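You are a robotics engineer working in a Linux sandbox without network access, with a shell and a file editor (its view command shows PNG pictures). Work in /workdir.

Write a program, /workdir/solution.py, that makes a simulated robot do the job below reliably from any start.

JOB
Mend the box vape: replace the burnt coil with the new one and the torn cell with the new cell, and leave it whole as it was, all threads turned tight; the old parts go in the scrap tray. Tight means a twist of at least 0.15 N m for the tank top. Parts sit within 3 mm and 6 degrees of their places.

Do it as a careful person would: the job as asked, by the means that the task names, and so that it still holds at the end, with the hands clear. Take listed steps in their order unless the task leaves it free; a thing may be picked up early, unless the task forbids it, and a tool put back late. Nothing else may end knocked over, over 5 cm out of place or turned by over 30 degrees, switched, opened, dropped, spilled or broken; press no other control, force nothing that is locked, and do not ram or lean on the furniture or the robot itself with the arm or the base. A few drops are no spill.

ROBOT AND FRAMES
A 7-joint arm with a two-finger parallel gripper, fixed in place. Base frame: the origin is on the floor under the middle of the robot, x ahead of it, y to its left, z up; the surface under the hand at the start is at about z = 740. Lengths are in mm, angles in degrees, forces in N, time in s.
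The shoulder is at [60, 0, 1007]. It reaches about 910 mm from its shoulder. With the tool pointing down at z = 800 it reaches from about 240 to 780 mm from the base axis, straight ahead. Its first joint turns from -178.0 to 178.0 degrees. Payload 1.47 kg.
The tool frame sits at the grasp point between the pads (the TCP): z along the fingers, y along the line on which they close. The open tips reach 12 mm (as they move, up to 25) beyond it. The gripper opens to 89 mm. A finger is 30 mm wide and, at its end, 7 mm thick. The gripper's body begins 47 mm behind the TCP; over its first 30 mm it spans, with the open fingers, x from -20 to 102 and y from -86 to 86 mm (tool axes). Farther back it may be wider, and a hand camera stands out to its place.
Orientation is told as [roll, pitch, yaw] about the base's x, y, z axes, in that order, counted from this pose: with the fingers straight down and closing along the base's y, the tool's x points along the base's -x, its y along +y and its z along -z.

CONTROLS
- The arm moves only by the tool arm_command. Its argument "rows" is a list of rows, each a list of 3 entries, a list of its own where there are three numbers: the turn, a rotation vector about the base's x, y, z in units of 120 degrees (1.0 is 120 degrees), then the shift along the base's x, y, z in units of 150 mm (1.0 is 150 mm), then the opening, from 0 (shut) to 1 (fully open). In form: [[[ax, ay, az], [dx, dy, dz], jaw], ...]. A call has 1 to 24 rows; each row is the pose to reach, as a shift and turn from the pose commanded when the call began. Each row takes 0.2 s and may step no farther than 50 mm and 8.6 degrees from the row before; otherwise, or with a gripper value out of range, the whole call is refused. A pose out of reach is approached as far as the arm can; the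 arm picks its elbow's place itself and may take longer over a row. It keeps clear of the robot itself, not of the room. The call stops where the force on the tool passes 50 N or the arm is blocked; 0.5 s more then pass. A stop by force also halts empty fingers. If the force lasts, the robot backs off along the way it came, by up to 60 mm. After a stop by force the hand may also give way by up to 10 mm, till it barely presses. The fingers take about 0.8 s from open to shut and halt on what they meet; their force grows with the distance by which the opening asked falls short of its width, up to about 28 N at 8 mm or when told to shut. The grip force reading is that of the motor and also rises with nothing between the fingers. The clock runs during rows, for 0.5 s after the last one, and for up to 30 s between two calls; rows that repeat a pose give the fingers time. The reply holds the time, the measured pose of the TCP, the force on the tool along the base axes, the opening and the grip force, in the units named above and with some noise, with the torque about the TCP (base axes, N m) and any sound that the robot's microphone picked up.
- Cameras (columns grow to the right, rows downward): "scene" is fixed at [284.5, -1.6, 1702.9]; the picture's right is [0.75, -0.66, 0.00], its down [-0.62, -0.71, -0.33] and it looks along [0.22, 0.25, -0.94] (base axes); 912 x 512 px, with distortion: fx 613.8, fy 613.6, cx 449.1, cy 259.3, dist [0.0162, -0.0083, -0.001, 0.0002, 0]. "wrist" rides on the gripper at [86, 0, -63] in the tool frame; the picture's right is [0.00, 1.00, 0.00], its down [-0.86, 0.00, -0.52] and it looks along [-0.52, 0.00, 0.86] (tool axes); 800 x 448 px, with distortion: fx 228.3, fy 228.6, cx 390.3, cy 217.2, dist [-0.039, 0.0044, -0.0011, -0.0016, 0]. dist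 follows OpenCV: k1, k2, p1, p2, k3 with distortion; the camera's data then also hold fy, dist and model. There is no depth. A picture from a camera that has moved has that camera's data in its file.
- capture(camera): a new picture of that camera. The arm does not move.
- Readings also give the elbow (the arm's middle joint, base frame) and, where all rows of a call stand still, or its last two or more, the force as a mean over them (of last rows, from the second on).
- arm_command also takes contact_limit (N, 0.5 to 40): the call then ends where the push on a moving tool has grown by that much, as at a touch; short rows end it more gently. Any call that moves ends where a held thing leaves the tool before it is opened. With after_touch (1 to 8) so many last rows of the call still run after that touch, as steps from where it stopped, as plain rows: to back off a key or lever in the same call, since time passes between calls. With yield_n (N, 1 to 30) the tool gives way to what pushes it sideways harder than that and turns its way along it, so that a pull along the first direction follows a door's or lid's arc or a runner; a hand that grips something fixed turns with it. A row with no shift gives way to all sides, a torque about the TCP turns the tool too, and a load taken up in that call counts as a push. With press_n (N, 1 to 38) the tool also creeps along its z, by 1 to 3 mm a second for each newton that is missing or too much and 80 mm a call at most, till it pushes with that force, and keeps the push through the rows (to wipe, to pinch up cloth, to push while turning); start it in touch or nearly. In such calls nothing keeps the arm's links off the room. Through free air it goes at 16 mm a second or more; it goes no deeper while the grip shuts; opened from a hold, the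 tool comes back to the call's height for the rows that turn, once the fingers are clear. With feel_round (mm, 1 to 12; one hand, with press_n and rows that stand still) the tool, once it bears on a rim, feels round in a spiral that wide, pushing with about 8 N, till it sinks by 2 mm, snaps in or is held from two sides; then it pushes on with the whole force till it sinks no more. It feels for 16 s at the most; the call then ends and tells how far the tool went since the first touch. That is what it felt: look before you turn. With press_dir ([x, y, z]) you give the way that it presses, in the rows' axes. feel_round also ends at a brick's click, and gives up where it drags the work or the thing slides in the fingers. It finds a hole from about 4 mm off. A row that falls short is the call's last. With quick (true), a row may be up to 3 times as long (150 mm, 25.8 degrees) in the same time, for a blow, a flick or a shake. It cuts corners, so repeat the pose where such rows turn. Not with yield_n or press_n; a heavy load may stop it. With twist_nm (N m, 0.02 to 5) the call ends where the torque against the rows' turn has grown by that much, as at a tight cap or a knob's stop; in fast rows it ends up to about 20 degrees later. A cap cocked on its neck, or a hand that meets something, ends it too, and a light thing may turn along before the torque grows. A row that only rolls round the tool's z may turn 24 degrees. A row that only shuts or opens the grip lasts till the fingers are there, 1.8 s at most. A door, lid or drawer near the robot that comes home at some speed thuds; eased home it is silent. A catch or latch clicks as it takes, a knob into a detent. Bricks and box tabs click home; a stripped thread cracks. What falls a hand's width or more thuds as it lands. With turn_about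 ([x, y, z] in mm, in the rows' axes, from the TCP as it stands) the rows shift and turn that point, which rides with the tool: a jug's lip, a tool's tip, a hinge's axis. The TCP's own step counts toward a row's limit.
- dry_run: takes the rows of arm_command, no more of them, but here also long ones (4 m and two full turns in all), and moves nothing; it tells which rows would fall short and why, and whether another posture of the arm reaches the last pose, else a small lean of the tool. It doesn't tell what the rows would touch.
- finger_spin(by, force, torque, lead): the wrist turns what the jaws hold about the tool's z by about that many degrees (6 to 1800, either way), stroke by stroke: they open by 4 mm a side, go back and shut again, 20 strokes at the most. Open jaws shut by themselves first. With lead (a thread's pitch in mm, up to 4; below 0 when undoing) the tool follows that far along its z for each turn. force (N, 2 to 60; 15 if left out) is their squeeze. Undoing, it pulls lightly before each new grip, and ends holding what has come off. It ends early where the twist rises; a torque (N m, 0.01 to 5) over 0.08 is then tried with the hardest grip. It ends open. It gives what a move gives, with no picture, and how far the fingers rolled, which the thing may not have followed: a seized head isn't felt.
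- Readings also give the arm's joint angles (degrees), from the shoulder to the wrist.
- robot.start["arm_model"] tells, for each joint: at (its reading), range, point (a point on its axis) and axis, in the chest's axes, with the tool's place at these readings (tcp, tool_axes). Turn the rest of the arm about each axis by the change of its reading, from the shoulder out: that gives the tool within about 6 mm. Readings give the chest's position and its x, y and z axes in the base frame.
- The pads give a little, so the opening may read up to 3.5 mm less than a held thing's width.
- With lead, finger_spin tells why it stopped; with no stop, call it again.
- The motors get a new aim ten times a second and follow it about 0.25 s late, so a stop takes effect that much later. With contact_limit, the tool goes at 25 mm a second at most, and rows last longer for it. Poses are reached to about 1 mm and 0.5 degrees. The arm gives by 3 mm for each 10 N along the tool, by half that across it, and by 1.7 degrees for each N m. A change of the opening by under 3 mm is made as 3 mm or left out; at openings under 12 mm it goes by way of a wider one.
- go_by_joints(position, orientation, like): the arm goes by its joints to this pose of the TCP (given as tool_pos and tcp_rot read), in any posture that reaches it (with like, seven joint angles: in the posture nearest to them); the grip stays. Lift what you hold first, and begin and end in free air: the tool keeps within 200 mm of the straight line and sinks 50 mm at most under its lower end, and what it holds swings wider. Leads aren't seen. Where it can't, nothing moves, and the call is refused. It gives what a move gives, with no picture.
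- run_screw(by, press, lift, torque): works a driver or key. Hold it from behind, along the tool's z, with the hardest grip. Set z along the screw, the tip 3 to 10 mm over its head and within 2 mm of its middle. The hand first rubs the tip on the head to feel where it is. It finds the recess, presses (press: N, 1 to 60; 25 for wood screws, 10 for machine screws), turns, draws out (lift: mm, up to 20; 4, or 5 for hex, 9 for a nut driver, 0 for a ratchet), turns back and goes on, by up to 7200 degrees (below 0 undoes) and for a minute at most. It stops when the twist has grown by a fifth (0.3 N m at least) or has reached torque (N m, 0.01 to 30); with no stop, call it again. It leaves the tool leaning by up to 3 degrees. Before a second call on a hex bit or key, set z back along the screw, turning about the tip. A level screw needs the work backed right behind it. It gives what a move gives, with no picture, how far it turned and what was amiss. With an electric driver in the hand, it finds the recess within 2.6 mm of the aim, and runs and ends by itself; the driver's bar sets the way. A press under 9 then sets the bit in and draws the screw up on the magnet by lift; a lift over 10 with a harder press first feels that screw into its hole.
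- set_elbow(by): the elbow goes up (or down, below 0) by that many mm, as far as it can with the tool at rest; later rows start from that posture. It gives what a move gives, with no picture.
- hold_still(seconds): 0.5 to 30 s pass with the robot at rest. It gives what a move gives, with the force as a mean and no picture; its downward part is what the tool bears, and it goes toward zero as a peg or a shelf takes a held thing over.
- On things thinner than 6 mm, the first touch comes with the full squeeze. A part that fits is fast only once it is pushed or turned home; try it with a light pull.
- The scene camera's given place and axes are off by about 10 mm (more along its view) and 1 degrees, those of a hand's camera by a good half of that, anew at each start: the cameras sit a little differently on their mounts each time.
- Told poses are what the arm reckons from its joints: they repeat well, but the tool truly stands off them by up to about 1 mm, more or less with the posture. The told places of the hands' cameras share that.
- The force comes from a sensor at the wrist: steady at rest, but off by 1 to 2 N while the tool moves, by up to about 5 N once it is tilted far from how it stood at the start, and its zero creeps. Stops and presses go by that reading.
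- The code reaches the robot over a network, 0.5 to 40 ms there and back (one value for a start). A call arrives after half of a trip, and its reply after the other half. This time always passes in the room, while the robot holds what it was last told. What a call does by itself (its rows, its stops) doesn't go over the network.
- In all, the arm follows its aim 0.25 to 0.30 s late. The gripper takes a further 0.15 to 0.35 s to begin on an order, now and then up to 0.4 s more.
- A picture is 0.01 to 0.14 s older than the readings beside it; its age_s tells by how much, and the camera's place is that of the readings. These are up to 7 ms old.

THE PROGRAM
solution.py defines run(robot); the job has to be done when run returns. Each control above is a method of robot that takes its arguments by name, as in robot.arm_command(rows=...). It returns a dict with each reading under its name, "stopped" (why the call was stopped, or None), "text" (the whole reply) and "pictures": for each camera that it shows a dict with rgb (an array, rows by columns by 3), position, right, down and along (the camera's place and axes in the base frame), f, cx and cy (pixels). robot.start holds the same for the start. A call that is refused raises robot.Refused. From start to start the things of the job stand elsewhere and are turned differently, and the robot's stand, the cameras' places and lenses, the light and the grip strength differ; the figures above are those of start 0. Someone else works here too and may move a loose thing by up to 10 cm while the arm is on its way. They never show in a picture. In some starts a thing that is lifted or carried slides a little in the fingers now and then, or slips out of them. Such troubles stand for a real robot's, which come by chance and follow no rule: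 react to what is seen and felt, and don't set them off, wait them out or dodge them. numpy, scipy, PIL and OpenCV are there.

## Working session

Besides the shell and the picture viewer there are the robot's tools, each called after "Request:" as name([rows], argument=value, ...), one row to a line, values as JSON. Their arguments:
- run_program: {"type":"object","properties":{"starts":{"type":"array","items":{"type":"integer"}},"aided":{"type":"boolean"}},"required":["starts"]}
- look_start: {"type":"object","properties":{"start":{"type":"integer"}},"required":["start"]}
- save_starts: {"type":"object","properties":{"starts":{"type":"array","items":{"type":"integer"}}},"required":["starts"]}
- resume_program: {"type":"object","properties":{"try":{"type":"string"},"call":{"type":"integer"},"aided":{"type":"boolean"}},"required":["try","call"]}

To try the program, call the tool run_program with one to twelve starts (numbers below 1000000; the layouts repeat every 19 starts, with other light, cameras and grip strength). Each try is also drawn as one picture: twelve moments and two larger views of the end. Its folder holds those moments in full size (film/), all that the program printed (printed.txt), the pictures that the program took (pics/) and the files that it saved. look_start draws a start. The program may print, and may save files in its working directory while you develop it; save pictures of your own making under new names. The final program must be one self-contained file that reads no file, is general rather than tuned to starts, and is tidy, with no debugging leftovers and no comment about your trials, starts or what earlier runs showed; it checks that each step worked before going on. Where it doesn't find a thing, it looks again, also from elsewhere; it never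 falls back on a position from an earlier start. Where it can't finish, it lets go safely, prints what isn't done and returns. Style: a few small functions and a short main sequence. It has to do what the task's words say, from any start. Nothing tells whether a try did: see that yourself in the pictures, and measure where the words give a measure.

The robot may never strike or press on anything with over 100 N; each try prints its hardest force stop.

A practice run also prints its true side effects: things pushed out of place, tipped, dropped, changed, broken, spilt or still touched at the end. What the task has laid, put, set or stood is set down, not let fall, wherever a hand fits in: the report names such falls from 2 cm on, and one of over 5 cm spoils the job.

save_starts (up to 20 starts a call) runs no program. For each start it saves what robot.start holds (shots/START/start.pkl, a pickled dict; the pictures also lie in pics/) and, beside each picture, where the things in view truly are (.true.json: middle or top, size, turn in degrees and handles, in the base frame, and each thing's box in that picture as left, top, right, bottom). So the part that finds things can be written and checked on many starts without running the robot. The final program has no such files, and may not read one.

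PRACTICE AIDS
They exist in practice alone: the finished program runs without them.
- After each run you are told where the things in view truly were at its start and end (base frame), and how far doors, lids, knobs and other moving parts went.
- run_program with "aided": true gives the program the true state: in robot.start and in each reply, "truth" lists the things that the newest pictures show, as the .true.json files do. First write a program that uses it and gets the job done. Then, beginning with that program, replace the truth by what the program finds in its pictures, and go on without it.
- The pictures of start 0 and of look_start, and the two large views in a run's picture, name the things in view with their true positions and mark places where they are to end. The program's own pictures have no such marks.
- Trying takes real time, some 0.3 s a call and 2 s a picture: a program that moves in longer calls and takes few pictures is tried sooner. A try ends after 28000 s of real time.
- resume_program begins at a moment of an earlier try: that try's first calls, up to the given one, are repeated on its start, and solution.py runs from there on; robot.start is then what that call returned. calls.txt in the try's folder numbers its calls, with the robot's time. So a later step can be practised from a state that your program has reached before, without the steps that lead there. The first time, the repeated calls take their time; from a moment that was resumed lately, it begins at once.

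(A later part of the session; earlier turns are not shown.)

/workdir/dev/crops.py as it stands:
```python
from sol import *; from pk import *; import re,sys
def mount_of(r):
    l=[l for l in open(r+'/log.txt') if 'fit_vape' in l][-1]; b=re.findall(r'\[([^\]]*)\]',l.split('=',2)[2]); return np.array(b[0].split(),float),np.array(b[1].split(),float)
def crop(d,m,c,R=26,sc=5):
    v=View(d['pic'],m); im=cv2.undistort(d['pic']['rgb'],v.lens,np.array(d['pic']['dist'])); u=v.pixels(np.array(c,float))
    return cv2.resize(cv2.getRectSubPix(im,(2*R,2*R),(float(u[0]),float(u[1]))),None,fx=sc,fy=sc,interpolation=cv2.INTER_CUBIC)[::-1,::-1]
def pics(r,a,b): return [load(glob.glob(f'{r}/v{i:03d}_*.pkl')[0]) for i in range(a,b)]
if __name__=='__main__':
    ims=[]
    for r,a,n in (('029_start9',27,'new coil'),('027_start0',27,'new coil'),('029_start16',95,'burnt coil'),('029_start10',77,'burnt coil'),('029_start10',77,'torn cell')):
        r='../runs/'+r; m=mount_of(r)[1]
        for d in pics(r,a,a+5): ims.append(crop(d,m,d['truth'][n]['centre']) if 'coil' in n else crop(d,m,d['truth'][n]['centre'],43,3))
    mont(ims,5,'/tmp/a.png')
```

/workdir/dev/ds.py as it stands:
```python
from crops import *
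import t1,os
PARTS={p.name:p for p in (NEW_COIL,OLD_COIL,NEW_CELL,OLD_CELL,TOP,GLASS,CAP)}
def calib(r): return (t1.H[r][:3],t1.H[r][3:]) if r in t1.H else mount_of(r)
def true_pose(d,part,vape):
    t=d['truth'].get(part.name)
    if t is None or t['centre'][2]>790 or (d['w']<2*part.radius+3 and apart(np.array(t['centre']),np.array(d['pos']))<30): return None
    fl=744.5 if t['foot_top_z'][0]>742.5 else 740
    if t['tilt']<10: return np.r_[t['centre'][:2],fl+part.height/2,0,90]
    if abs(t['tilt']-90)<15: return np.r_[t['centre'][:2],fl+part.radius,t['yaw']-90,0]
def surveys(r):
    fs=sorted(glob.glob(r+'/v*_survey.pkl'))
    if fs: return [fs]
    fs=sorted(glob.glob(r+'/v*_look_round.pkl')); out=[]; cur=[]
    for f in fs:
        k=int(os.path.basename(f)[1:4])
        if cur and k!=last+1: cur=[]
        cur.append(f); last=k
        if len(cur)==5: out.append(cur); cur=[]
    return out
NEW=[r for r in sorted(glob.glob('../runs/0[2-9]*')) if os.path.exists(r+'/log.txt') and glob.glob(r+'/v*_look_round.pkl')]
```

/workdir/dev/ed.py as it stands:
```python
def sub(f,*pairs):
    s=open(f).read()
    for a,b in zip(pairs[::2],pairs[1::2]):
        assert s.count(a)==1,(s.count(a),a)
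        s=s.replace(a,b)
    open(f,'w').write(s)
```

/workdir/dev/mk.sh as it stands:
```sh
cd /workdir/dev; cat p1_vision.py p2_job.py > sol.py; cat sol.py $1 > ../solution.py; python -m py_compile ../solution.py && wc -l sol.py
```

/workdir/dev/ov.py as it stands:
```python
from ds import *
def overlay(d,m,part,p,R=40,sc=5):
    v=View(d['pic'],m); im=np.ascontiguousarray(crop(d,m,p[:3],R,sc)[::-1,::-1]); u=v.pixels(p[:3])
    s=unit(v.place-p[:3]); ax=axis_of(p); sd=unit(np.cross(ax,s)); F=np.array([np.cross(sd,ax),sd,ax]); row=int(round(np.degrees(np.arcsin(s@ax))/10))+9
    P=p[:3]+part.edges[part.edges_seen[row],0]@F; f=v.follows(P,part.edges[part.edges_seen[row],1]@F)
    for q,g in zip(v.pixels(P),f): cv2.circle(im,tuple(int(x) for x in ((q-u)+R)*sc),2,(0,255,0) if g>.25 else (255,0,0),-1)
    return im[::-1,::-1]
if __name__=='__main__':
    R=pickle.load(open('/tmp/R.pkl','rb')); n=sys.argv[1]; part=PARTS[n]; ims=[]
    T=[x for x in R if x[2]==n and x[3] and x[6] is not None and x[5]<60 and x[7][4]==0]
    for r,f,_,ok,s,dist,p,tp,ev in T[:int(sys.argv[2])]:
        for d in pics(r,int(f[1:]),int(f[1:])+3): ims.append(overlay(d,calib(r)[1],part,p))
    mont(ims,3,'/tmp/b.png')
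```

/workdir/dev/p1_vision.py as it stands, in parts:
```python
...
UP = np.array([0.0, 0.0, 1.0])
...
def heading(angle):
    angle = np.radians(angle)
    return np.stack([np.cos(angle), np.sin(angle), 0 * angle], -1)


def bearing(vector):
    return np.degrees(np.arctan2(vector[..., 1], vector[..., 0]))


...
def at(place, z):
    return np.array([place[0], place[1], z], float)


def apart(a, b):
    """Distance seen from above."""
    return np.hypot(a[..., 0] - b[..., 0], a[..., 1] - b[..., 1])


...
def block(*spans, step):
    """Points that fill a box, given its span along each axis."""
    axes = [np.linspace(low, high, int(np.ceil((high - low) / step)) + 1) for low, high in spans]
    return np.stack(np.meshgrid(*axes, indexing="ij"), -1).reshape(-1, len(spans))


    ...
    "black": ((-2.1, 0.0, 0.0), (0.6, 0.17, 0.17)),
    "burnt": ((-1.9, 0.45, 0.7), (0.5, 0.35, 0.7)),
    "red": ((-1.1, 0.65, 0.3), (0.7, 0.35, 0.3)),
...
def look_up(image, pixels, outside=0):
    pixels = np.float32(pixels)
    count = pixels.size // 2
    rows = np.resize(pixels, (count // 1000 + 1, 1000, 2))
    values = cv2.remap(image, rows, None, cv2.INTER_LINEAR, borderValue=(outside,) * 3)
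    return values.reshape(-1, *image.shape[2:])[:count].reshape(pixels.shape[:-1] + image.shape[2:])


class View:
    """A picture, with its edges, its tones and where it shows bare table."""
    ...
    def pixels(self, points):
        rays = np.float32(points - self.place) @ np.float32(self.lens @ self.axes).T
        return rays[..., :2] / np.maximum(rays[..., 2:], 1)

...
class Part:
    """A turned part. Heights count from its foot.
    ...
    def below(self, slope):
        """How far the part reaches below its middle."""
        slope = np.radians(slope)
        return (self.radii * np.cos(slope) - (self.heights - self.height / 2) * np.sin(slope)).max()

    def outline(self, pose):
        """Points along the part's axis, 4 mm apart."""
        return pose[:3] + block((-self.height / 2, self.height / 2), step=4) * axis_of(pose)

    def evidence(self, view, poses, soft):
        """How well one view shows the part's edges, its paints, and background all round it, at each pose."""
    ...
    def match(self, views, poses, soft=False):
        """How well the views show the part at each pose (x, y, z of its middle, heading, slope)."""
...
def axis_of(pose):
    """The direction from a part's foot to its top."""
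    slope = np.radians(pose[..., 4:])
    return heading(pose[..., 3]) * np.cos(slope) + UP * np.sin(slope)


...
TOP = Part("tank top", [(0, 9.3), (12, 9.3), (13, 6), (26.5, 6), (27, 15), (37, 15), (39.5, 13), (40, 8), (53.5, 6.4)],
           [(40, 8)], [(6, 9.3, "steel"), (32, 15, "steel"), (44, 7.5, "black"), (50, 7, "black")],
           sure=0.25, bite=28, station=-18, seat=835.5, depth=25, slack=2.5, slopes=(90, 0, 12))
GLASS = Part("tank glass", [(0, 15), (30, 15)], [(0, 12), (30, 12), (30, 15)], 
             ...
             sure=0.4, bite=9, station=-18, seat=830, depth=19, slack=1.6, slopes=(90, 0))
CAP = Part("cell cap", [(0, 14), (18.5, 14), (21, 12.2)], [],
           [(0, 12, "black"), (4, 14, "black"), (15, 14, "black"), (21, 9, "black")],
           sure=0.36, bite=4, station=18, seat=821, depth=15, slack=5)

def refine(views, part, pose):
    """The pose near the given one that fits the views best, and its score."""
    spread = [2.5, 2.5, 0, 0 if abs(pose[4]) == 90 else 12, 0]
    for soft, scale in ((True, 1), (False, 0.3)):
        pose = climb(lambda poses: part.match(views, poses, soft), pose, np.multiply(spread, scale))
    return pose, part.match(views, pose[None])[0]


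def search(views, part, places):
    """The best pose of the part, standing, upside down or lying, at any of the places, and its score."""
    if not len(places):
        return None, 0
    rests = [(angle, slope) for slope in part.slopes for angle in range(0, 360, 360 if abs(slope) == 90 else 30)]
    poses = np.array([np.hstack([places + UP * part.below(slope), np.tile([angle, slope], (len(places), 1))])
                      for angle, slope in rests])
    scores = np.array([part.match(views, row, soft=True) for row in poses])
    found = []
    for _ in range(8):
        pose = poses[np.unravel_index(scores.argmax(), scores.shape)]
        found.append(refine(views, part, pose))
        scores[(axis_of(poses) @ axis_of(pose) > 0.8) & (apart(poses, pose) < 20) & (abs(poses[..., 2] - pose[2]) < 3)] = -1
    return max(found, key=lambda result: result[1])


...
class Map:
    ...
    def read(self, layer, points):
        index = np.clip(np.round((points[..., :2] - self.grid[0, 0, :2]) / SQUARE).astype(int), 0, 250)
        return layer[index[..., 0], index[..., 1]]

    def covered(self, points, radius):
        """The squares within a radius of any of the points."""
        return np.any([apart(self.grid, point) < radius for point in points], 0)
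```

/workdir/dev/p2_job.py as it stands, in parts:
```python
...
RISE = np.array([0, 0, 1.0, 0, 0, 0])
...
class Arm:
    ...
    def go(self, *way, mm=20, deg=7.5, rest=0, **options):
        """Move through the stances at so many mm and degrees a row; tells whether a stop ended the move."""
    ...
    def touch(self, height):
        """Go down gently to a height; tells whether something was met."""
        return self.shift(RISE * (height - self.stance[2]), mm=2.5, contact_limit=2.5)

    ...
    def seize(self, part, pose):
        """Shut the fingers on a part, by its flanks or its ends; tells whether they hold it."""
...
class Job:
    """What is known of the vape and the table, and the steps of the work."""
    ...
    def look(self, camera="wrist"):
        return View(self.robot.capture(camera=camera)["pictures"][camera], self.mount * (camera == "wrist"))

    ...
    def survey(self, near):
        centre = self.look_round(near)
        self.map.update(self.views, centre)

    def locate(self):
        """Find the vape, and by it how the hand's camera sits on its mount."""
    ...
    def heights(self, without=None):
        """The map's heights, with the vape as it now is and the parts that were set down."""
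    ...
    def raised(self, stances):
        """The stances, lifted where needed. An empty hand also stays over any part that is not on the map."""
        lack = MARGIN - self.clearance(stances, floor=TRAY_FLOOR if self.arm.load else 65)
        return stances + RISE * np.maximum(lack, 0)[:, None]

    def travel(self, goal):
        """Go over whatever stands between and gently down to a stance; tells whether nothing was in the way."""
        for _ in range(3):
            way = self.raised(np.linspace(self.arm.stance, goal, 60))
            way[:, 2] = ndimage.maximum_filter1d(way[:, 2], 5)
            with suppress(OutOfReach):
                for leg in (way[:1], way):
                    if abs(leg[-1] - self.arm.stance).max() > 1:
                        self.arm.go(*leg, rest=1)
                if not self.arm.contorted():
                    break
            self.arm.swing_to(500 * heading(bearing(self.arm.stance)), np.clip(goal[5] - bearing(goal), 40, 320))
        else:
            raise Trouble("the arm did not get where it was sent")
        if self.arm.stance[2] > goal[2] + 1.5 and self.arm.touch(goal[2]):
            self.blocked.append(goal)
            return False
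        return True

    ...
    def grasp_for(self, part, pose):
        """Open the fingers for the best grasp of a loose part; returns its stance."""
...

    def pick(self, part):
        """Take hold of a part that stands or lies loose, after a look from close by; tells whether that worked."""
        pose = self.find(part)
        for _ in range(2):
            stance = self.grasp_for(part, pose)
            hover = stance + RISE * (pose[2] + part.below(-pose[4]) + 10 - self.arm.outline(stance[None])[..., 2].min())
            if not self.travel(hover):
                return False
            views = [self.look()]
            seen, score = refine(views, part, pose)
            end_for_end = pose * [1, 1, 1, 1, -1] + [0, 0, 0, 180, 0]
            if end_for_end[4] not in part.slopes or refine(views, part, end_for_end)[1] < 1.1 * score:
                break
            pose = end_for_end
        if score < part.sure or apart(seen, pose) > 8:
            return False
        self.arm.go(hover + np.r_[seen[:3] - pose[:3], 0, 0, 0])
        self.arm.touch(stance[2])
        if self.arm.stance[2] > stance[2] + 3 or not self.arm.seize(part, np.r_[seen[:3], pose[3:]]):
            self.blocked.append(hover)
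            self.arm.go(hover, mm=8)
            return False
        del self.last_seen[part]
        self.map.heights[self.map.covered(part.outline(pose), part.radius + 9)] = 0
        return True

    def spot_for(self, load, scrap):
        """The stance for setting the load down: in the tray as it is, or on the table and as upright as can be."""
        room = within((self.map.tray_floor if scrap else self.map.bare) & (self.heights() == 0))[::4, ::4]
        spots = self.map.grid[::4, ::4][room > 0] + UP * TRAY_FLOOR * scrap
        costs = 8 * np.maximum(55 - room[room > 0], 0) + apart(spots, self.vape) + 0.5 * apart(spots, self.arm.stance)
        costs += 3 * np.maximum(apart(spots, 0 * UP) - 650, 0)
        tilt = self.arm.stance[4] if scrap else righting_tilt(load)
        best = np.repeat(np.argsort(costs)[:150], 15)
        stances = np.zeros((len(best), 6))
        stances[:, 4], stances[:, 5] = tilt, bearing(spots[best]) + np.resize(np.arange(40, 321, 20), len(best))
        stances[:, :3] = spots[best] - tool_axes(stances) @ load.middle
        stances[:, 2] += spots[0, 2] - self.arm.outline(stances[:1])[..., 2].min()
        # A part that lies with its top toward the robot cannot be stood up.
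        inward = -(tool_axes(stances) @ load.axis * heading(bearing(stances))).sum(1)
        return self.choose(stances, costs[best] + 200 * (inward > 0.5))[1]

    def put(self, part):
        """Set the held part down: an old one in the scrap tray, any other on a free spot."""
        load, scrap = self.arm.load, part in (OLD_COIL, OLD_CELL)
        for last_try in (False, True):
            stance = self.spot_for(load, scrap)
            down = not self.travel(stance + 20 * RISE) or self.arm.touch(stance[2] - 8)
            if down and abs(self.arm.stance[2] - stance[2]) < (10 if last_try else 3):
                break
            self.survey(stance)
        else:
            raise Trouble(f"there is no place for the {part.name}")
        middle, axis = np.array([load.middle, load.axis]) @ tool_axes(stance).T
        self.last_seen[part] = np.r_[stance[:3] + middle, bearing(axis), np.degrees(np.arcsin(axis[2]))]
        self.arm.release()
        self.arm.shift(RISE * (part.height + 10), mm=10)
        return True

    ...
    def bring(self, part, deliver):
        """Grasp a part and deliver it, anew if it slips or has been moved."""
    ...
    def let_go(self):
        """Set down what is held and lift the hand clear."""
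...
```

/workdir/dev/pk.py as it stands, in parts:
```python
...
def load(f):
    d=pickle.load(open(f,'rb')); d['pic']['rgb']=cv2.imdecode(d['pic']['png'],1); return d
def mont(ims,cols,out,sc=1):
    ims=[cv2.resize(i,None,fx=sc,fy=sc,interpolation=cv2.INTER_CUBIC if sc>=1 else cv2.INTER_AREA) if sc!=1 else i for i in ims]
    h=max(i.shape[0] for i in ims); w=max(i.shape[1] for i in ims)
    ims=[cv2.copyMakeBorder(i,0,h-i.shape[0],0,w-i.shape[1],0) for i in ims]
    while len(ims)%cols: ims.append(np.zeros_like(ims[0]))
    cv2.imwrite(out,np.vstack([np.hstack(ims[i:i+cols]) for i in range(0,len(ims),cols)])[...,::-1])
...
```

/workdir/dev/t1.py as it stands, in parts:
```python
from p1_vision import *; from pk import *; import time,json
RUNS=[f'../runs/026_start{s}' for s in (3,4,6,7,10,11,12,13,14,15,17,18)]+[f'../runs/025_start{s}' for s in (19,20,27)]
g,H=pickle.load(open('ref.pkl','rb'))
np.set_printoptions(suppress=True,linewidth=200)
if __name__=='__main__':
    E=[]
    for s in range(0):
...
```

View /tmp/b.png

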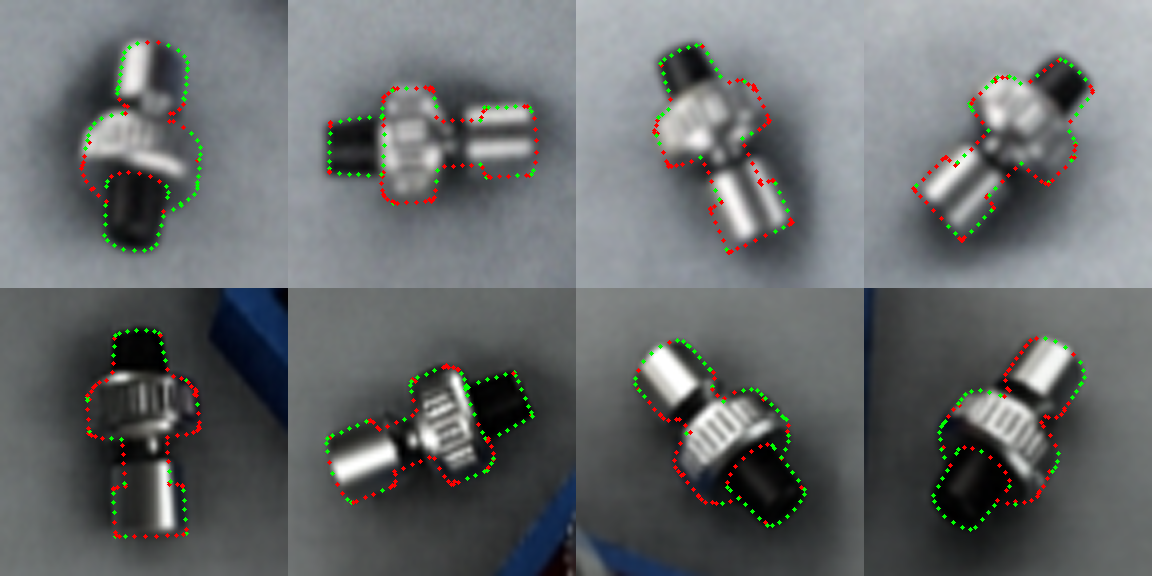

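```bash
cd /workdir/dev; cat > t8.py <<'E'
from ov import *
np.set_printoptions(suppress=True,precision=2,linewidth=200)
S=[]
for r,a in (('030_start23',17),('030_start34',17),('030_start21',18),('030_start25',17)):
    r='../runs/'+r; m=calib(r)[1]; D=pics(r,a,a+5); V=[View(d['pic'],m) for d in D]; c=np.array(D[-1]['truth']['tank top']['centre'],float)
    best=max((refine(V,TOP,np.r_[(c+6.8*heading(h))[:2],740+TOP.below(12),h,12]) for h in range(0,360,30)),key=lambda x:x[1]); S.append([V,best[0],D,m])
def mk(q):
    a,la,n,f0,R,f1,t0,t1=q
    return Part('t',[(0,a),(la,a),(la+.5,n),(f0-.5,n),(f0,R),(f1,R),(39.5,13),(40,t0),(53.5,t1)],[(40,t0)],[(6,a,'steel'),(32,R,'steel'),(44,7.5,'black'),(50,7,'black')],0,0,0,0,0,0)
def ev(q):
    P=mk(q); return np.mean([P.evidence(v,p[None],False)[0] for V,p,_,_ in S for v in V])
q=np.array([8,17,5.5,27,15,37,8,6.4])
for it in range(3):
    for s in S: s[1],sc=refine(s[0],mk(q),s[1]); print(s[1],round(sc,2),end=' ')
    for k in range(8):
        c=[q+d*np.eye(8)[k] for d in np.arange(-2,2.1,.25)*(2 if k in(1,2) else .5 if k in (4,6,7) else 1)]; c=[x for x in c if x[5]<39.4]; q=max(c,key=ev)
    print(q,ev(q))
mont([overlay(d,m,mk(q),p,36,4) for V,p,D,m in S[:2] for d in D[:4]],4,'/tmp/b.png')
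E
python t8.py
```

```text
[521.   111.74 754.66 219.23  12.  ] 0.25 [550.56 206.68 754.66  42.43  12.  ] 0.26 [459.29 163.9  754.66 234.28  12.  ] 0.37 [483.41  62.91 754.66 285.61  12.  ] 0.34 [ 8.25 18.    9.5  27.   15.38 38.25  8.25  6.78] 0.26539519538394424
[517.37 115.21 754.66 229.36  12.  ] 0.25 [552.44 205.04 754.66  49.67  12.  ] 0.28 [458.69 164.06 754.66 235.96  12.  ] 0.37 [483.37  63.   754.66 285.57  12.  ] 0.38 [ 8.75 19.   12.5  27.25 15.5  38.25  8.25  6.78] 0.2533458504121645
[517.32 115.32 754.66 229.81  12.  ] 0.25 [552.28 205.12 754.66  49.2   12.  ] 0.3 [458.66 164.09 754.66 235.98  12.  ] 0.4 [483.63  62.97 754.66 284.76  12.  ] 0.4 [ 9.5  17.   12.5  27.25 15.5  38.25  8.25  6.78] 0.2630249344098201
```

```bash
cd /workdir/dev; cat > t8.py <<'E'
from ov import *
np.set_printoptions(suppress=True,precision=1,linewidth=200)
def mk(q):
    a,la,n,f0,R,f1,t0,t1=q
    return Part('t',[(0,a),(la,a),(la+.5,n),(f0-.5,n),(f0,R),(f1,R),(39.5,13),(40,t0),(53.5,t1)],[(40,t0)],[(6,a,'steel'),(32,R,'steel'),(44,7.5,'black'),(50,7,'black')],0,0,0,0,0,0)
Ps=[TOP,mk([8.5,18,6,27,15.3,38,8.2,6.7])]
for r,a in (('030_start23',17),('030_start34',17),('030_start21',18),('030_start21',66),('030_start25',17),('030_start28',17)):
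    r='../runs/'+r; m=calib(r)[1]; 
    try: D=pics(r,a,a+6)
    except: D=pics(r,a,a+5)
    V=[View(d['pic'],m) for d in D]; T=D[4]['truth']; c=np.array(T['tank top']['centre'],float); t=np.array(T['drip tip']['centre'],float); h=bearing(t-c)%360
    p=np.r_[(c+6.8*heading(h))[:2],740+TOP.below(12),h,12]; print(r[-7:],p,T['tank top']['tilt'])
    for P in Ps:
        q,s=refine(V[:5],P,p); print('   ',q-p,round(s,2),round(P.match(V[:5],p[None])[0],2),end='')
        if len(V)>5: q,s=refine(V[5:],P,p); print(' hover',D[5]['pos'],q-p,round(s,2),end='')
        print()
E
python t8.py
```

```text
start23 [520.7 111.8 754.7 218.3  12. ] 78
    [ 0.2 -0.   0.  -1.1  0. ] 0.25 0.25 hover [522.3, 111.3, 807.4] [ 0.3 -0.1  0.   0.5  0. ] 0.33
    [-3.1  3.3  0.  11.3  0. ] 0.24 0.24 hover [522.3, 111.3, 807.4] [-0.2 -0.8  0.  -2.1  0. ] 0.31
start34 [554.6 202.8 754.7  58.2  12. ] 78
    [-7.5  5.2  0.  -8.8  0. ] 0.21 0.28
    [-2.3  2.3  0.  -8.9  0. ] 0.26 0.28
start21 [458.4 164.2 754.7 238.2  12. ] 78
    [ 0.4 -0.4  0.  -2.4  0. ] 0.38 0.35 hover [463.5, 164.6, 808.4] [-0.  -0.8  0.  -0.9  0. ] 0.39
    [ 0.4 -0.2  0.  -2.5  0. ] 0.37 0.35 hover [463.5, 164.6, 808.4] [-0.2 -0.2  0.   0.5  0. ] 0.41
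start21 [310.3 159.3 754.7 213.   12. ] 78
    [-2.1  4.7  0.  16.5  0. ] 0.23 0.23 hover [320.7, 166.2, 808.0] [-0.7 -0.6  0.  -0.8  0. ] 0.16
    [-1.8  4.   0.  14.2  0. ] 0.26 0.25 hover [320.7, 166.2, 808.0] [-1.2  0.2  0.   1.5  0. ] 0.16
start25 [483.7  62.4 754.7 284.6  12. ] 78
    [ 0.3  0.5  0.  -0.8  0. ] 0.36 0.33 hover [484.2, 63.8, 807.7] [ 0.2  0.   0.  -0.7  0. ] 0.41
    [-0.2  0.6  0.   0.6  0. ] 0.38 0.36 hover [484.2, 63.8, 807.7] [-1.   0.   0.   3.7  0. ] 0.43Traceback (most recent call last):
  File "/workdir/dev/t8.py", line 9, in <module>
    try: D=pics(r,a,a+6)
           ~~~~^^^^^^^^^
  File "/workdir/dev/crops.py", line 7, in pics
    def pics(r,a,b): return [load(glob.glob(f'{r}/v{i:03d}_*.pkl')[0]) for i in range(a,b)]
                                  ~~~~~~~~~~~~~~~~~~~~~~~~~~~~~~~~^^^
IndexError: list index out of range

During handling of the above exception, another exception occurred:

Traceback (most recent call last):
  File "/workdir/dev/t8.py", line 10, in <module>
    except: D=pics(r,a,a+5)
              ~~~~^^^^^^^^^
  File "/workdir/dev/crops.py", line 7, in pics
    def pics(r,a,b): return [load(glob.glob(f'{r}/v{i:03d}_*.pkl')[0]) for i in range(a,b)]
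                                  ~~~~~~~~~~~~~~~~~~~~~~~~~~~~~~~~^^^
IndexError: list index out of range
```

```bash
cd /workdir/dev; cat > e.py <<'E'
from ed import sub
s=open('p2_job.py').read()
def between(s,a,b,new):
    i=s.index(a); j=s.index(b,i); return s[:i]+new+s[j:]
s=between(s,'    def pick(self, part):','    def spot_for','''    def pick(self, part):
        """Take hold of a part that stands or lies loose, after a look from close by; tells whether that worked."""
        pose = self.find(part)
        for agreement in (0.997, 0.997, 0.9):
            stance = self.grasp_for(part, pose)
            hover = stance + RISE * (pose[2] + part.below(-pose[4]) + 10 - self.arm.outline(stance[None])[..., 2].min())
            if not self.travel(hover):
                return False
            seen, score = refine_either_way([self.look()], part, pose)
            if score < 0.8 * part.sure:
                return False
            if apart(seen, pose) < 5 and axis_of(seen) @ axis_of(pose) > agreement:
                self.arm.go(hover + np.r_[seen[:3] - pose[:3], 0, 0, 0])
                return self.close_on(part, np.r_[seen[:3], pose[3:]], stance[2])
            pose = self.last_seen[part] = seen
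        return False

    def close_on(self, part, pose, height):
        """Go down round a loose part and seize it; tells whether that worked."""
        hover = self.arm.stance
        self.arm.touch(height)
        if self.arm.stance[2] > height + 3 or not self.arm.seize(part, pose):
            self.blocked.append(hover)
            self.arm.go(hover, mm=8)
            return False
        del self.last_seen[part]
        self.map.heights[self.map.covered(part.outline(pose), part.radius + 9)] = 0
        return True

''')
open('p2_job.py','w').write(s)
sub('p1_vision.py','''def search(views''','''def refine_either_way(views, part, pose):
    """Like refine, but turns the part end for end where that fits clearly better."""
    found = refine(views, part, pose)
    if -pose[4] not in part.slopes:
        return found
    turned = refine(views, part, pose * [1, 1, 1, 1, -1] + [0, 0, 0, 180, 0])
    return turned if turned[1] > 1.1 * found[1] else found


def search(views''','sure=0.25, bite=28','sure=0.2, bite=28')
E
python e.py; cat > x1.py <<'E'

def _run(robot):
    job=Job(robot); job.locate(); job.bring(CAP,job.put)
    global refine_either_way
    refine_either_way=lambda v,p,q:(refine(v,p,q)[0],1)
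    def find(part):
        p=job.last_seen[part]; job.survey(p); p=np.r_[p[:2],740+part.below(round(p[4]/90)*90),p[3],round(p[4]/90)*90]
        if part is CAP and not flips: p[4]=-90
        flips.append(1)
        job.last_seen[part]=p=refine(job.views,part,p)[0]; return p
    flips=[]; job.find=find
    for k in range(2): job.bring(CAP,job.put)
    find(CAP); job.last_seen[CAP][4]=90; job.pick(CAP); job.let_go()
E
cat spy.py x1.py > x2.py; sh mk.sh x2.py
```

```text
1017 sol.py
```

Request:
run_program(starts=[0,3], aided=true)

```text
start 0: the program ran to its end; ended at 518 s after 298 calls; force stops 0; side effects: none; picture: runs/033_start0/film.png
truly, at the start (base frame, mm): new coil middle [487.0, 297.0, 752.0], turned 45.0 degrees; tank glass middle [570.0, 193.0, 845.0], turned -90.0 degrees; new cell middle [602.0, 354.0, 772.0], turned 128.0 degrees; tank top middle [570.0, 193.0, 853.0], turned -90.0 degrees; drip tip middle [570.0, 193.0, 878.0], turned -90.0 degrees; cell cap middle [570.0, 157.0, 831.0], turned -90.0 degrees; scrap top [560.0, -15.0, 744.0], turned -90.0 degrees; box vape middle [570.0, 175.0, 790.0], turned -90.0 degrees; spares holder middle [540.0, 345.0, 753.0], turned -90.0 degrees
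truly, at the end (base frame, mm): new coil middle [487.0, 297.0, 752.0], turned 45.0 degrees; tank glass middle [570.0, 193.0, 845.0], turned -90.0 degrees; new cell middle [602.0, 354.0, 772.0], turned 128.0 degrees; tank top middle [570.0, 193.0, 853.0], turned -90.0 degrees; drip tip middle [570.0, 193.0, 878.0], turned -90.0 degrees; cell cap middle [426.0, 318.0, 750.0], turned -173.0 degrees; torn cell middle [569.0, 157.0, 803.0], turned -87.0 degrees; scrap top [560.0, -15.0, 744.0], turned -90.0 degrees; spares holder middle [540.0, 345.0, 753.0], turned -90.0 degrees; box vape middle [570.0, 175.0, 790.0], turned -90.0 degrees; scrap tray middle [560.0, -15.0, 750.0], turned -90.0 degrees
ry: _run(spy)
         ~~~~^^^^^
  File "solution.py", line 1121, in _run
    for k in range(2): job.bring(CAP,job.put)
                       ~~~~~~~~~^^^^^^^^^^^^^
  File "solution.py", line 1088, in g
    r=f(*a,**k)
  File "solution.py", line 974, in bring
    raise Trouble(f"the {part.name} could not be brought to its place")
<run_path>.Trouble: the cell cap could not be brought to its place

start 3: the program ran to its end; ended at 153 s after 94 calls; force stops 0; side effects: vp cell cap is still touched; picture: runs/033_start3/film.png
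truly, at the start (base frame, mm): new coil middle [516.0, -172.0, 752.0], turned -50.0 degrees; tank glass middle [620.0, -157.0, 845.0], turned -90.0 degrees; new cell middle [701.0, 76.0, 772.0], turned 161.0 degrees; tank top middle [620.0, -157.0, 853.0], turned -90.0 degrees; drip tip middle [620.0, -157.0, 878.0], turned -90.0 degrees; cell cap middle [620.0, -193.0, 831.0], turned -90.0 degrees; scrap top [610.0, -365.0, 744.0], turned -90.0 degrees; box vape middle [620.0, -175.0, 790.0], turned -90.0 degrees; spares holder middle [590.0, -5.0, 753.0], turned -90.0 degrees
truly, at the end (base frame, mm): new coil middle [516.0, -172.0, 752.0], turned -50.0 degrees; tank glass middle [620.0, -157.0, 845.0], turned -89.0 degrees; new cell middle [701.0, 76.0, 772.0], turned 161.0 degrees; tank top middle [620.0, -157.0, 853.0], turned -89.0 degrees; drip tip middle [620.0, -157.0, 878.0], turned -89.0 degrees; cell cap middle [469.0, -122.0, 1047.0], turned -164.0 degrees; torn cell middle [620.0, -193.0, 804.0], turned -93.0 degrees; scrap top [610.0, -365.0, 744.0], turned -90.0 degrees; box vape middle [620.0, -175.0, 790.0], turned -89.0 degrees; spares holder middle [590.0, -5.0, 753.0], turned -90.0 degrees; vape leaflet middle [775.0, -274.0, 873.0], turned -90.0 degrees; scrap tray middle [610.0, -365.0, 750.0], turned -90.0 degrees
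0 - twist])
                                         ^^^^^^^^^^^^^^^^^^^^^^^^^^^^^^^^^^^^^^^^^^^^
  File "solution.py", line 1067, in g
    r=f(**k); s.calls+=1
           ~~~~~~~~~~~~^^
Refused: it found no way there; nothing moved
```

```bash
cd /workdir/dev; grep -v "look_round\|sight_stand" ../runs/033_start0/log.txt | sed 's/  */ /g' | cut -c1-190 | head -48; echo; grep -v "look_round\|sight_stand" ../runs/033_start3/log.txt | sed 's/  */ /g' | cut -c1-260 | grep "^#" | tail -18; python - <<'E'
import pickle
T=pickle.load(open('../runs/033_start3/trace.pkl','rb'))
for t in T[-22:]: print(t[:5],t[8])
E
```

```text
#1 t=0.0 v1 >> swing_to ( [511.3 139.6 688.5] 50)
#6 t=10.4 v2 touch ( 930.00) = False [545.2 172.6 930.4] +0.4
#15 t=22.1 v7 fit_vape (() [564.4 155.9 765. ]) = ([570.4 174.9 -90.1] [ 2.6 -3. -0.1 -0.2 0.2 0.4] 0.55) 
#15 t=22.1 v7 >> bring ( cell cap put)
#28 t=46.6 v12 touch ( 876.00) = False [570.1 156.7 875.9] +-0.1
#29 t=49.4 v12 touch ( 849.00) = False [569.6 156.6 849.1] +0.1
#30 t=50.9 v12 seize ( cell cap [570.3 156.9 830.5 0. 90. ]) = True w 27.5 [-0.5 -0. 18.7]
#30 t=50.9 v12 >> pop ()
#44 t=61.5 v12 heard: pop
#46 t=64.0 v12 take ( cell cap -1) = True 
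#46 t=64.0 v12 >> put ( cell cap)
#46 t=64.0 v12 choose ( [2250] [2250]) = (51.41 [464. 168.1 769.2 0. 0.1 339.9]) 
#50 t=75.1 v12 touch ( 789.20) = False [464.7 167.8 788.8] +-0.4
#51 t=77.8 v12 touch ( 761.20) = True [464.8 168.4 768.9] +7.7
#53 t=80.5 v12 >> bring ( cell cap put)
#65 t=97.4 v17 choose ( [124] [124]) = (172.83 [462.3 160.7 769.7 0. -19. 69.9]) 
#68 t=106.1 v17 touch ( 799.52) = False [462.7 160.4 799.2] +-0.3
#69 t=106.1 v18 refine (() cell cap [465.1 168.3 750.5 159.9 -90. ]) = ([464.3 166.5 750.5 159.9 -90. ] 0.41) err [-0.7 -1.5 0.5] tilt 0
#71 t=110.0 v18 touch ( 769.72) = False [461.8 158.8 770.2] +0.5
#72 t=111.6 v18 held off cell cap [-3. -0.1 21.1]
#72 t=111.6 v18 seize ( cell cap [464.3 166.5 750.5 159.9 -90. ]) = True w 27.5 [-1.3 0. 21.1]
#72 t=111.6 v18 pick ( cell cap) = True 
#72 t=111.6 v18 >> put ( cell cap)
#72 t=111.6 v18 choose ( [2250] [2250]) = (98.52 [394.3 234.5 762.3 0. 71. 108.3]) 
#75 t=119.4 v18 touch ( 754.32) = True [395.2 234.6 765.6] +11.3
#77 t=123.5 v18 heard: thud
#77 t=123.5 v18 STOP stopped in row 12: the held thing left the tool; the commanded pose is now the measured one [368.7, 245.7, 929.8] [-0.3, 0.2, 0.3]
#77 t=123.5 v18 LOST cell cap [428.0, 327.0, 754.0] tilt 171 tcp [368.7 245.7 929.8]
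#78 t=124.6 v18 MOVED cell cap [428.0, 327.0, 754.0] -> [426.0, 318.0, 750.0] tilt 180 yaw -175.0 -173.0 w 0.0 tcp [345.3 252.4 930.2]
#88 t=138.4 v23 choose ( [124] [124]) = (-107.28 [371.8 241.9 769. 0. 0. 103. ]) 
#92 t=153.3 v23 touch ( 796.00) = False [371. 242.2 796.4] +0.4
#93 t=153.3 v24 refine (() cell cap [371.8 241.9 750.5 0. 90. ]) = ([371.7 242.3 750.5 0. 90. ] 0.00) err [-54.3 -75.7 0.5] tilt 180
#95 t=157.0 v24 touch ( 769.00) = False [372.5 242.4 769.3] +0.3
#97 t=160.3 v24 seize ( cell cap [371.7 242.3 750.5 0. 90. ]) = False w 42.1 
#98 t=161.6 v24 pick ( cell cap) = False 
#110 t=178.5 v29 choose ( [124] [124]) = (-106.30 [374.1 240.5 769. 0. 0. 82.7]) 
#114 t=194.2 v29 touch ( 796.00) = False [373.8 240.5 796.2] +0.2
#115 t=194.2 v30 refine (() cell cap [374.1 240.5 750.5 0. 90. ]) = ([373.2 240.4 750.5 0. 90. ] 0.00) err [-52.8 -77.6 0.5] tilt 180
#117 t=198.1 v30 touch ( 769.00) = False [373.8 241.2 768. ] +-1.0
#119 t=201.2 v30 seize ( cell cap [373.2 240.4 750.5 0. 90. ]) = False w 42.4 
#120 t=202.5 v30 pick ( cell cap) = False 
#132 t=219.2 v35 choose ( [124] [124]) = (-105.31 [374.4 240.6 769. 0. 0. 62.7]) 
#136 t=235.1 v35 touch ( 796.00) = False [374.9 240.8 796.4] +0.4
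#137 t=235.1 v36 refine (() cell cap [374.4 240.6 750.5 0. 90. ]) = ([373.5 240.4 750.5 0. 90. ] 0.00) err [-52.5 -77.6 0.5] tilt 180
#139 t=238.8 v36 touch ( 769.00) = False [372.9 240.2 768.9] +-0.1
#141 t=241.9 v36 seize ( cell cap [373.5 240.4 750.5 0. 90. ]) = False w 42.4 
#142 t=243.2 v36 pick ( cell cap) = False 
#154 t=260.1 v41 choose ( [124] [124]) = (-23.69 [374.2 241.5 769. 0. 0. 362.8]) 

#63 t=89.3 v17 choose ( [124] [124]) = (21.83 [ 504.4 -257.9 769.7 0. -19. 103.6]) 
#67 t=103.0 v17 touch ( 799.52) = False [ 504. -258. 799.] +-0.5
#68 t=103.0 v18 refine (() cell cap [ 502.5 -249.9 750.5 93.5 -90. ]) = ([ 504. -254.8 750.5 93.5 -90. ] 0.28) err [ 2. -5.8 0.5] tilt 0
#68 t=103.0 v18 choose ( [124] [124]) = (172.15 [ 505.9 -262.7 769.7 0. -19. 103.2]) 
#72 t=111.2 v18 touch ( 799.52) = False [ 506.2 -262.2 799.8] +0.3
#73 t=111.2 v19 refine (() cell cap [ 504. -254.8 750.5 93.5 -90. ]) = ([ 504.4 -254.9 750.5 93.5 -90. ] 0.28) err [ 2.4 -5.9 0.5] tilt 0
#75 t=115.3 v19 touch ( 769.72) = False [ 506.3 -263. 769. ] +-0.7
#76 t=116.6 v19 held off cell cap [-7.7 0.2 21.8]
#76 t=116.6 v19 seize ( cell cap [ 504.4 -254.9 750.5 93.5 -90. ]) = True w 27.2 [-1.8 0. 20.3]
#76 t=116.6 v19 pick ( cell cap) = True 
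#76 t=116.6 v19 >> put ( cell cap)
#76 t=116.6 v19 choose ( [2250] [2250]) = (119.54 [ 455.5 -119.7 762.3 0. 71. 83.1]) 
#79 t=124.3 v19 touch ( 754.34) = True [ 456.3 -119.2 767.5] +13.2
#90 t=140.2 v24 choose ( [2250] [2250]) = (66.57 [ 464.4 -104.2 762.3 0. 71. 105.4]) 
#92 t=149.5 v24 >> swing_to ( [ 487.9 -109.4 -0. ] 118.06)
#93 t=152.8 v24 Traceback (most recent call last):
#93 t=152.8 v24 LAST time: 152.8 | tool_pos: [463.9, -104.3, 1060.8] | tcp_rot: [-0.4, 70.9, 104.6] | ft_force: [0.8, -0.7, -1.2] | moment: [-0.12, -0.01, -0.07] | grip_width: 27.2 | grip_force: 27.8 | joint angles: [-97.6, -41.7, 100.9, 115.2, 141.8, -53.1, -
#93 t=152.8 v24 END {'tank top': ([620.0, -157.0, 853.0], 0), 'tank glass': ([620.0, -157.0, 845.0], 0), 'cell cap': ([469.0, -122.0, 1047.0], 90), 'torn cell': ([620.0, -193.0, 804.0], 2), 'new coil': ([516.0, -172.0, 752.0], 0), 'new cell': ([701.0, 76.0, 77
(72, 'arm_command', 111.2, [506.2, -262.2, 799.8], [0.2, -19.2, 103.3]) [-33.1, 32.0, -2.7, 100.4, 15.5, 63.3, 32.1]
(73, 'capture', 111.2, [506.2, -262.2, 799.8], [0.2, -19.2, 103.3]) [-33.1, 32.0, -2.7, 100.4, 15.5, 63.3, 32.1]
(74, 'arm_command', 112.1, [506.2, -262.5, 800.2], [0.1, -19.2, 102.8]) [-33.1, 31.9, -2.8, 100.6, 15.7, 63.2, 32.5]
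(75, 'arm_command', 115.3, [506.3, -263.0, 769.0], [-0.3, -19.0, 103.0]) [-33.2, 34.9, -2.5, 101.4, 16.5, 59.1, 31.2]
(76, 'arm_command', 116.6, [506.3, -263.0, 769.1], [-0.3, -19.0, 103.0]) [-33.2, 34.9, -2.5, 101.4, 16.5, 59.1, 31.2]
(77, 'arm_command', 118.5, [505.9, -263.3, 850.3], [0.0, -19.0, 102.9]) [-32.7, 27.3, -3.6, 98.9, 15.0, 69.1, 33.8]
(78, 'arm_command', 122.2, [456.3, -119.1, 781.6], [0.0, 70.9, 83.1]) [14.6, 34.2, -1.5, 124.4, -64.0, 78.7, 159.3]
(79, 'arm_command', 124.3, [456.3, -119.2, 767.5], [0.0, 70.9, 83.1]) [14.7, 36.5, -1.7, 123.4, -64.3, 77.9, 160.4]
(80, 'arm_command', 125.2, [456.1, -119.4, 779.8], [0.0, 70.9, 83.1]) [14.8, 34.4, -1.7, 124.4, -64.0, 78.4, 159.4]
(81, 'arm_command', 128.6, [448.1, -95.1, 929.9], [-0.3, 0.0, 21.5]) [-7.4, -11.0, -6.0, 135.1, -1.6, 55.7, 146.1]
(82, 'capture', 128.6, [448.1, -95.1, 929.9], [-0.3, 0.0, 21.5]) [-7.4, -11.0, -6.0, 135.1, -1.6, 55.7, 146.1]
(83, 'arm_command', 131.5, [482.0, -116.5, 929.8], [0.2, 0.3, 93.6]) [-4.1, -3.6, -11.0, 127.2, -1.2, 56.4, 71.9]
(84, 'capture', 131.5, [482.0, -116.5, 929.8], [0.2, 0.3, 93.6]) [-4.1, -3.6, -11.0, 127.2, -1.2, 56.4, 71.9]
(85, 'arm_command', 134.3, [457.9, -117.3, 930.4], [0.3, 0.0, 165.2]) [-1.6, -8.2, -14.3, 131.9, -2.7, 56.1, 0.5]
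(86, 'capture', 134.3, [457.9, -117.3, 930.4], [0.3, 0.0, 165.2]) [-1.6, -8.2, -14.3, 131.9, -2.7, 56.1, 0.5]
(87, 'arm_command', 137.3, [477.7, -132.7, 929.6], [-0.2, -0.4, -122.3]) [1.3, -3.4, -18.5, 127.0, -1.7, 56.6, -73.9]
(88, 'capture', 137.3, [477.7, -132.7, 929.6], [-0.2, -0.4, -122.3]) [1.3, -3.4, -18.5, 127.0, -1.7, 56.6, -73.9]
(89, 'arm_command', 140.2, [438.3, -134.0, 930.3], [-0.2, 0.1, -50.5]) [4.3, -11.2, -22.8, 134.3, -5.3, 56.4, -144.7]
(90, 'capture', 140.2, [438.3, -134.0, 930.3], [-0.2, 0.1, -50.5]) [4.3, -11.2, -22.8, 134.3, -5.3, 56.4, -144.7]
(91, 'arm_command', 144.4, [452.1, -118.2, 858.4], [0.1, 37.0, -155.7]) [4.6, -10.3, -27.0, 153.7, 68.8, 23.3, -109.4]
(92, 'arm_command', 149.5, [463.8, -104.0, 786.7], [-0.3, 71.1, 104.6]) [-107.9, -81.7, 122.4, 111.6, 169.8, -35.7, -58.9]
(93, 'arm_command', 152.8, [463.9, -104.3, 1060.8], [-0.4, 70.9, 104.6]) [-97.6, -41.7, 100.9, 115.2, 141.8, -53.1, -71.7]
```

```bash
cd /workdir/dev; cat > t8.py <<'E'
from ov import *
ims=[]
r='../runs/033_start0'; m=calib(r)[1]
for d in pics(r,18,23)+pics(r,12,13): ims.append(crop(d,m,d['truth']['cell cap']['centre'],25,4))
r='../runs/033_start3'; m=calib(r)[1]
for d in pics(r,12,17): ims.append(crop(d,m,d['truth']['cell cap']['centre'],25,4))
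d=pics(r,18,19)[0]; ims.append(crop(d,m,d['truth']['cell cap']['centre'],50,2))
v=View(d['pic'],m); p=np.r_[d['truth']['cell cap']['centre'],0,90]+[0,0,.5,0,0]; print(p,refine([v],CAP,p),CAP.evidence(v,p[None],False))
mont(ims,6,'/tmp/b.png')
im=cv2.imread('/tmp/b.png'); cv2.imwrite('/tmp/b.png',np.vstack([im,np.uint8(255*(im/255)**.45)]))
E
python t8.py
```

```text
[ 502.  -249.   750.5    0.    90. ] (array([ 502.34237984, -249.53899077,  750.5       ,    0.        ,   90.        ]), np.float64(0.19094697049523046)) (array([0.58987965]), array([0.28360004]), array([0.83355274]))
```

View /tmp/b.png

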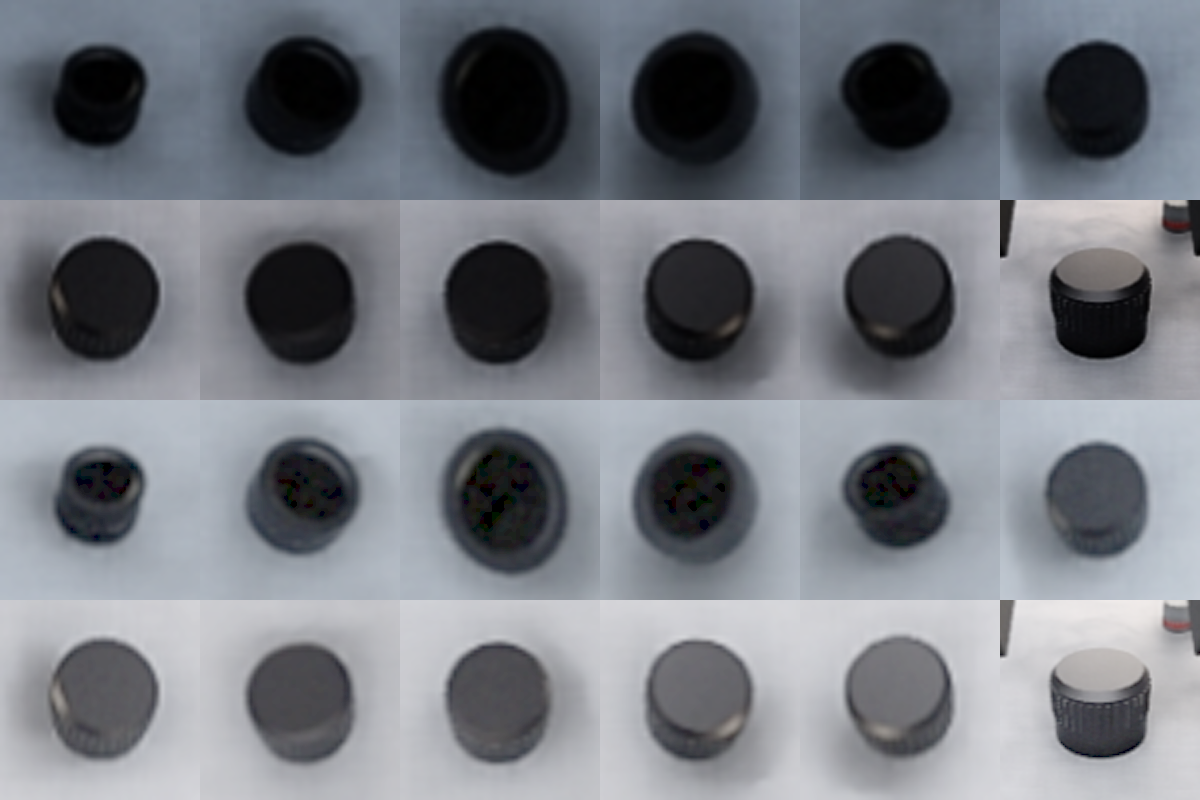

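```bash
cd /workdir/dev; cat > e.py <<'E'
from ed import sub
sub('p1_vision.py','''CAP = Part("cell cap", [(0, 14), (18.5, 14), (21, 12.2)], [],
           [(0, 12, "black"), (4, 14, "black"), (15, 14, "black"), (21, 9, "black")],
           sure=0.36''','''CAP = Part("cell cap", [(0, 13), (7, 13), (7.5, 14), (18.5, 14), (21, 12.2)], [(0, 10)],
           [(0, 6, "hollow"), (4, 13, "black"), (15, 14, "black"), (21, 8, "gloss")],
           sure=0.3''','''    "burnt": (''','''    "gloss": ((-1.3, 0.0, 0.0), (0.9, 0.15, 0.15)),
    "hollow": ((-2.7, 0.0, 0.0), (0.35, 0.25, 0.25)),
    "burnt": (''')
E
python e.py; sh mk.sh; cat > t9.py <<'E'
from ds import *
np.set_printoptions(suppress=True,precision=2,linewidth=200)
for r in NEW:
    vape,m=calib(r); sets=[s for s in surveys(r)]+[[f] for f in sorted(glob.glob(r+'/v*_pick.pkl'))]; n=0
    for fs in sets:
        d=load(fs[-1]); t=d['truth'].get('cell cap')
        if t is None or t['centre'][2]>760 or apart(np.array(t['centre']),np.array(d['pos']))>(130 if len(fs)>1 else 30) or d['w']<30 or (n>2 and len(fs)>1): continue
        n+=1; V=[View(load(f)['pic'],m) for f in fs]; c=np.r_[t['centre'][:2],750.5]; out=[]
        for sl in (90,-90):
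            p,s=refine(V,CAP,np.r_[c,0,sl]); out+=[(p[:2]-c[:2]).round(1),round(s,2)]
        p,s=search(V,CAP,at(c,740)+block((-8,8),(-8,8),(0,0),step=4))
        print(r[-11:],fs[0][-19:-4].split('/')[-1][:8],len(fs),t['tilt'],*out,p[4],round(s,2),np.array([look_up(v.tone,v.pixels(c+10.5*UP))[0] for v in V]))
E
python t9.py
```

```text
1019 sol.py
/027_start0 v056_loo 5 0 [ 0.8 -0.6] 0.51 [ 1.1 -0.2] 0.22 90.0 0.51 [-1.74 -1.24 -1.47 -2.16 -1.99]
/027_start0 v061_loo 5 0 [ 0.8 -0.4] 0.49 [0.6 0.3] 0.2 90.0 0.49 [-2.04 -2.1  -1.67 -1.24 -1.68]
/027_start0 v072_loo 5 0 [ 0.1 -0.8] 0.52 [0.6 0.2] 0.19 90.0 0.52 [-2.04 -1.9  -1.33 -0.84 -1.67]
/027_start0 v077_pic 1 0 [-0.1  0.1] 0.51 [-0.9  0.4] 0.11 90.0 0.51 [-1.3]
029_start10 v055_loo 5 0 [ 0.7 -0.5] 0.6 [ 1.6 -0.8] 0.16 90.0 0.6 [-1.61 -1.66 -0.88 -0.5  -0.99]
029_start10 v060_loo 5 0 [ 0.6 -0.4] 0.62 [ 1.4 -0.7] 0.15 90.0 0.62 [-1.68 -1.67 -0.87 -0.53 -0.97]
029_start10 v071_loo 5 0 [ 0.1 -0.6] 0.67 [ 0.1 -0.2] 0.21 90.0 0.67 [-1.83 -1.92 -1.5  -1.01 -1.46]
029_start10 v076_pic 1 0 [0.1 0.2] 0.42 [0.1 0.4] 0.1 90.0 0.42 [-0.28]
029_start16 v061_loo 5 0 [-0.4  0. ] 0.56 [-0.1  0.6] 0.26 90.0 0.56 [-2.06 -2.08 -1.38 -0.94 -1.92]
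029_start16 v066_loo 5 0 [0.  0.4] 0.56 [0.2 0.7] 0.27 90.0 0.56 [-1.99 -2.04 -1.38 -1.   -1.86]
029_start16 v071_loo 5 0 [-0.1  1. ] 0.61 [0.4 0.9] 0.18 90.0 0.61 [-1.68 -0.46 -0.63 -1.54 -1.88]
029_start16 v094_pic 1 0 [0.  0.8] 0.51 [-0.6  2.4] 0.13 90.0 0.51 [-0.43]
/029_start2 v050_loo 5 0 [ 0.4 -0.8] 0.5 [ 0.3 -0.9] 0.3 90.0 0.5 [-2.03 -2.1  -1.86 -2.29 -2.05]
/029_start2 v055_loo 5 0 [ 0.9 -0.7] 0.47 [ 0.8 -0.8] 0.31 90.0 0.47 [-2.29 -2.38 -2.28 -2.03 -2.11]
/033_start0 v012_loo 5 0 [-0.4  0.1] 0.5 [-0.8  0.4] 0.17 90.0 0.5 [-1.49 -0.88 -1.29 -1.91 -2.  ]
/033_start0 v018_loo 5 180 [0.3 2. ] 0.41 [0.1 0.2] 0.54 -90.0 0.54 [-2.77 -2.63 -2.75 -2.59 -2.56]
/033_start0 v024_loo 5 180 [0.6 1.9] 0.43 [0.1 0.4] 0.56 -90.0 0.56 [-2.82 -2.5  -2.72 -2.69 -2.6 ]
/033_start0 v017_pic 1 0 [-0.2 -0.1] 0.68 [-0.3 -1.1] 0.15 90.0 0.68 [-1.17]
/033_start3 v012_loo 5 0 [ 0.2 -0.7] 0.67 [ 0.4 -1. ] 0.21 90.0 0.67 [-1.64 -1.95 -1.87 -1.23 -1.21]
/033_start3 v017_pic 1 0 [ 0.4 -1.7] 0.5 [ 0.6 -2.7] 0.13 90.0 0.5 [-0.39]
/033_start3 v018_pic 1 0 [ 0.4 -1.5] 0.47 [ 0.8 -2.6] 0.13 90.0 0.47 [-0.37]
```

```bash
cd /workdir/dev; cat > e.py <<'E'
from ed import sub
sub('p2_job.py','''            way = self.raised(np.linspace(self.arm.stance, goal, 60))
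''','''            corners = np.repeat([self.arm.stance, goal], 2, 0)
            corners[1:3, 4] = np.minimum(corners[1:3, 4], 20)  # the hand turns only while it is nearly upright
            way = self.raised(np.linspace(corners[:-1], corners[1:], 50, axis=1).reshape(-1, 6))
''','(10 if last_try else 3):','(10 if last_try else 3 + stance[4] / 20):')
E
python e.py; sh mk.sh spy.py
```

```text
1021 sol.py
```

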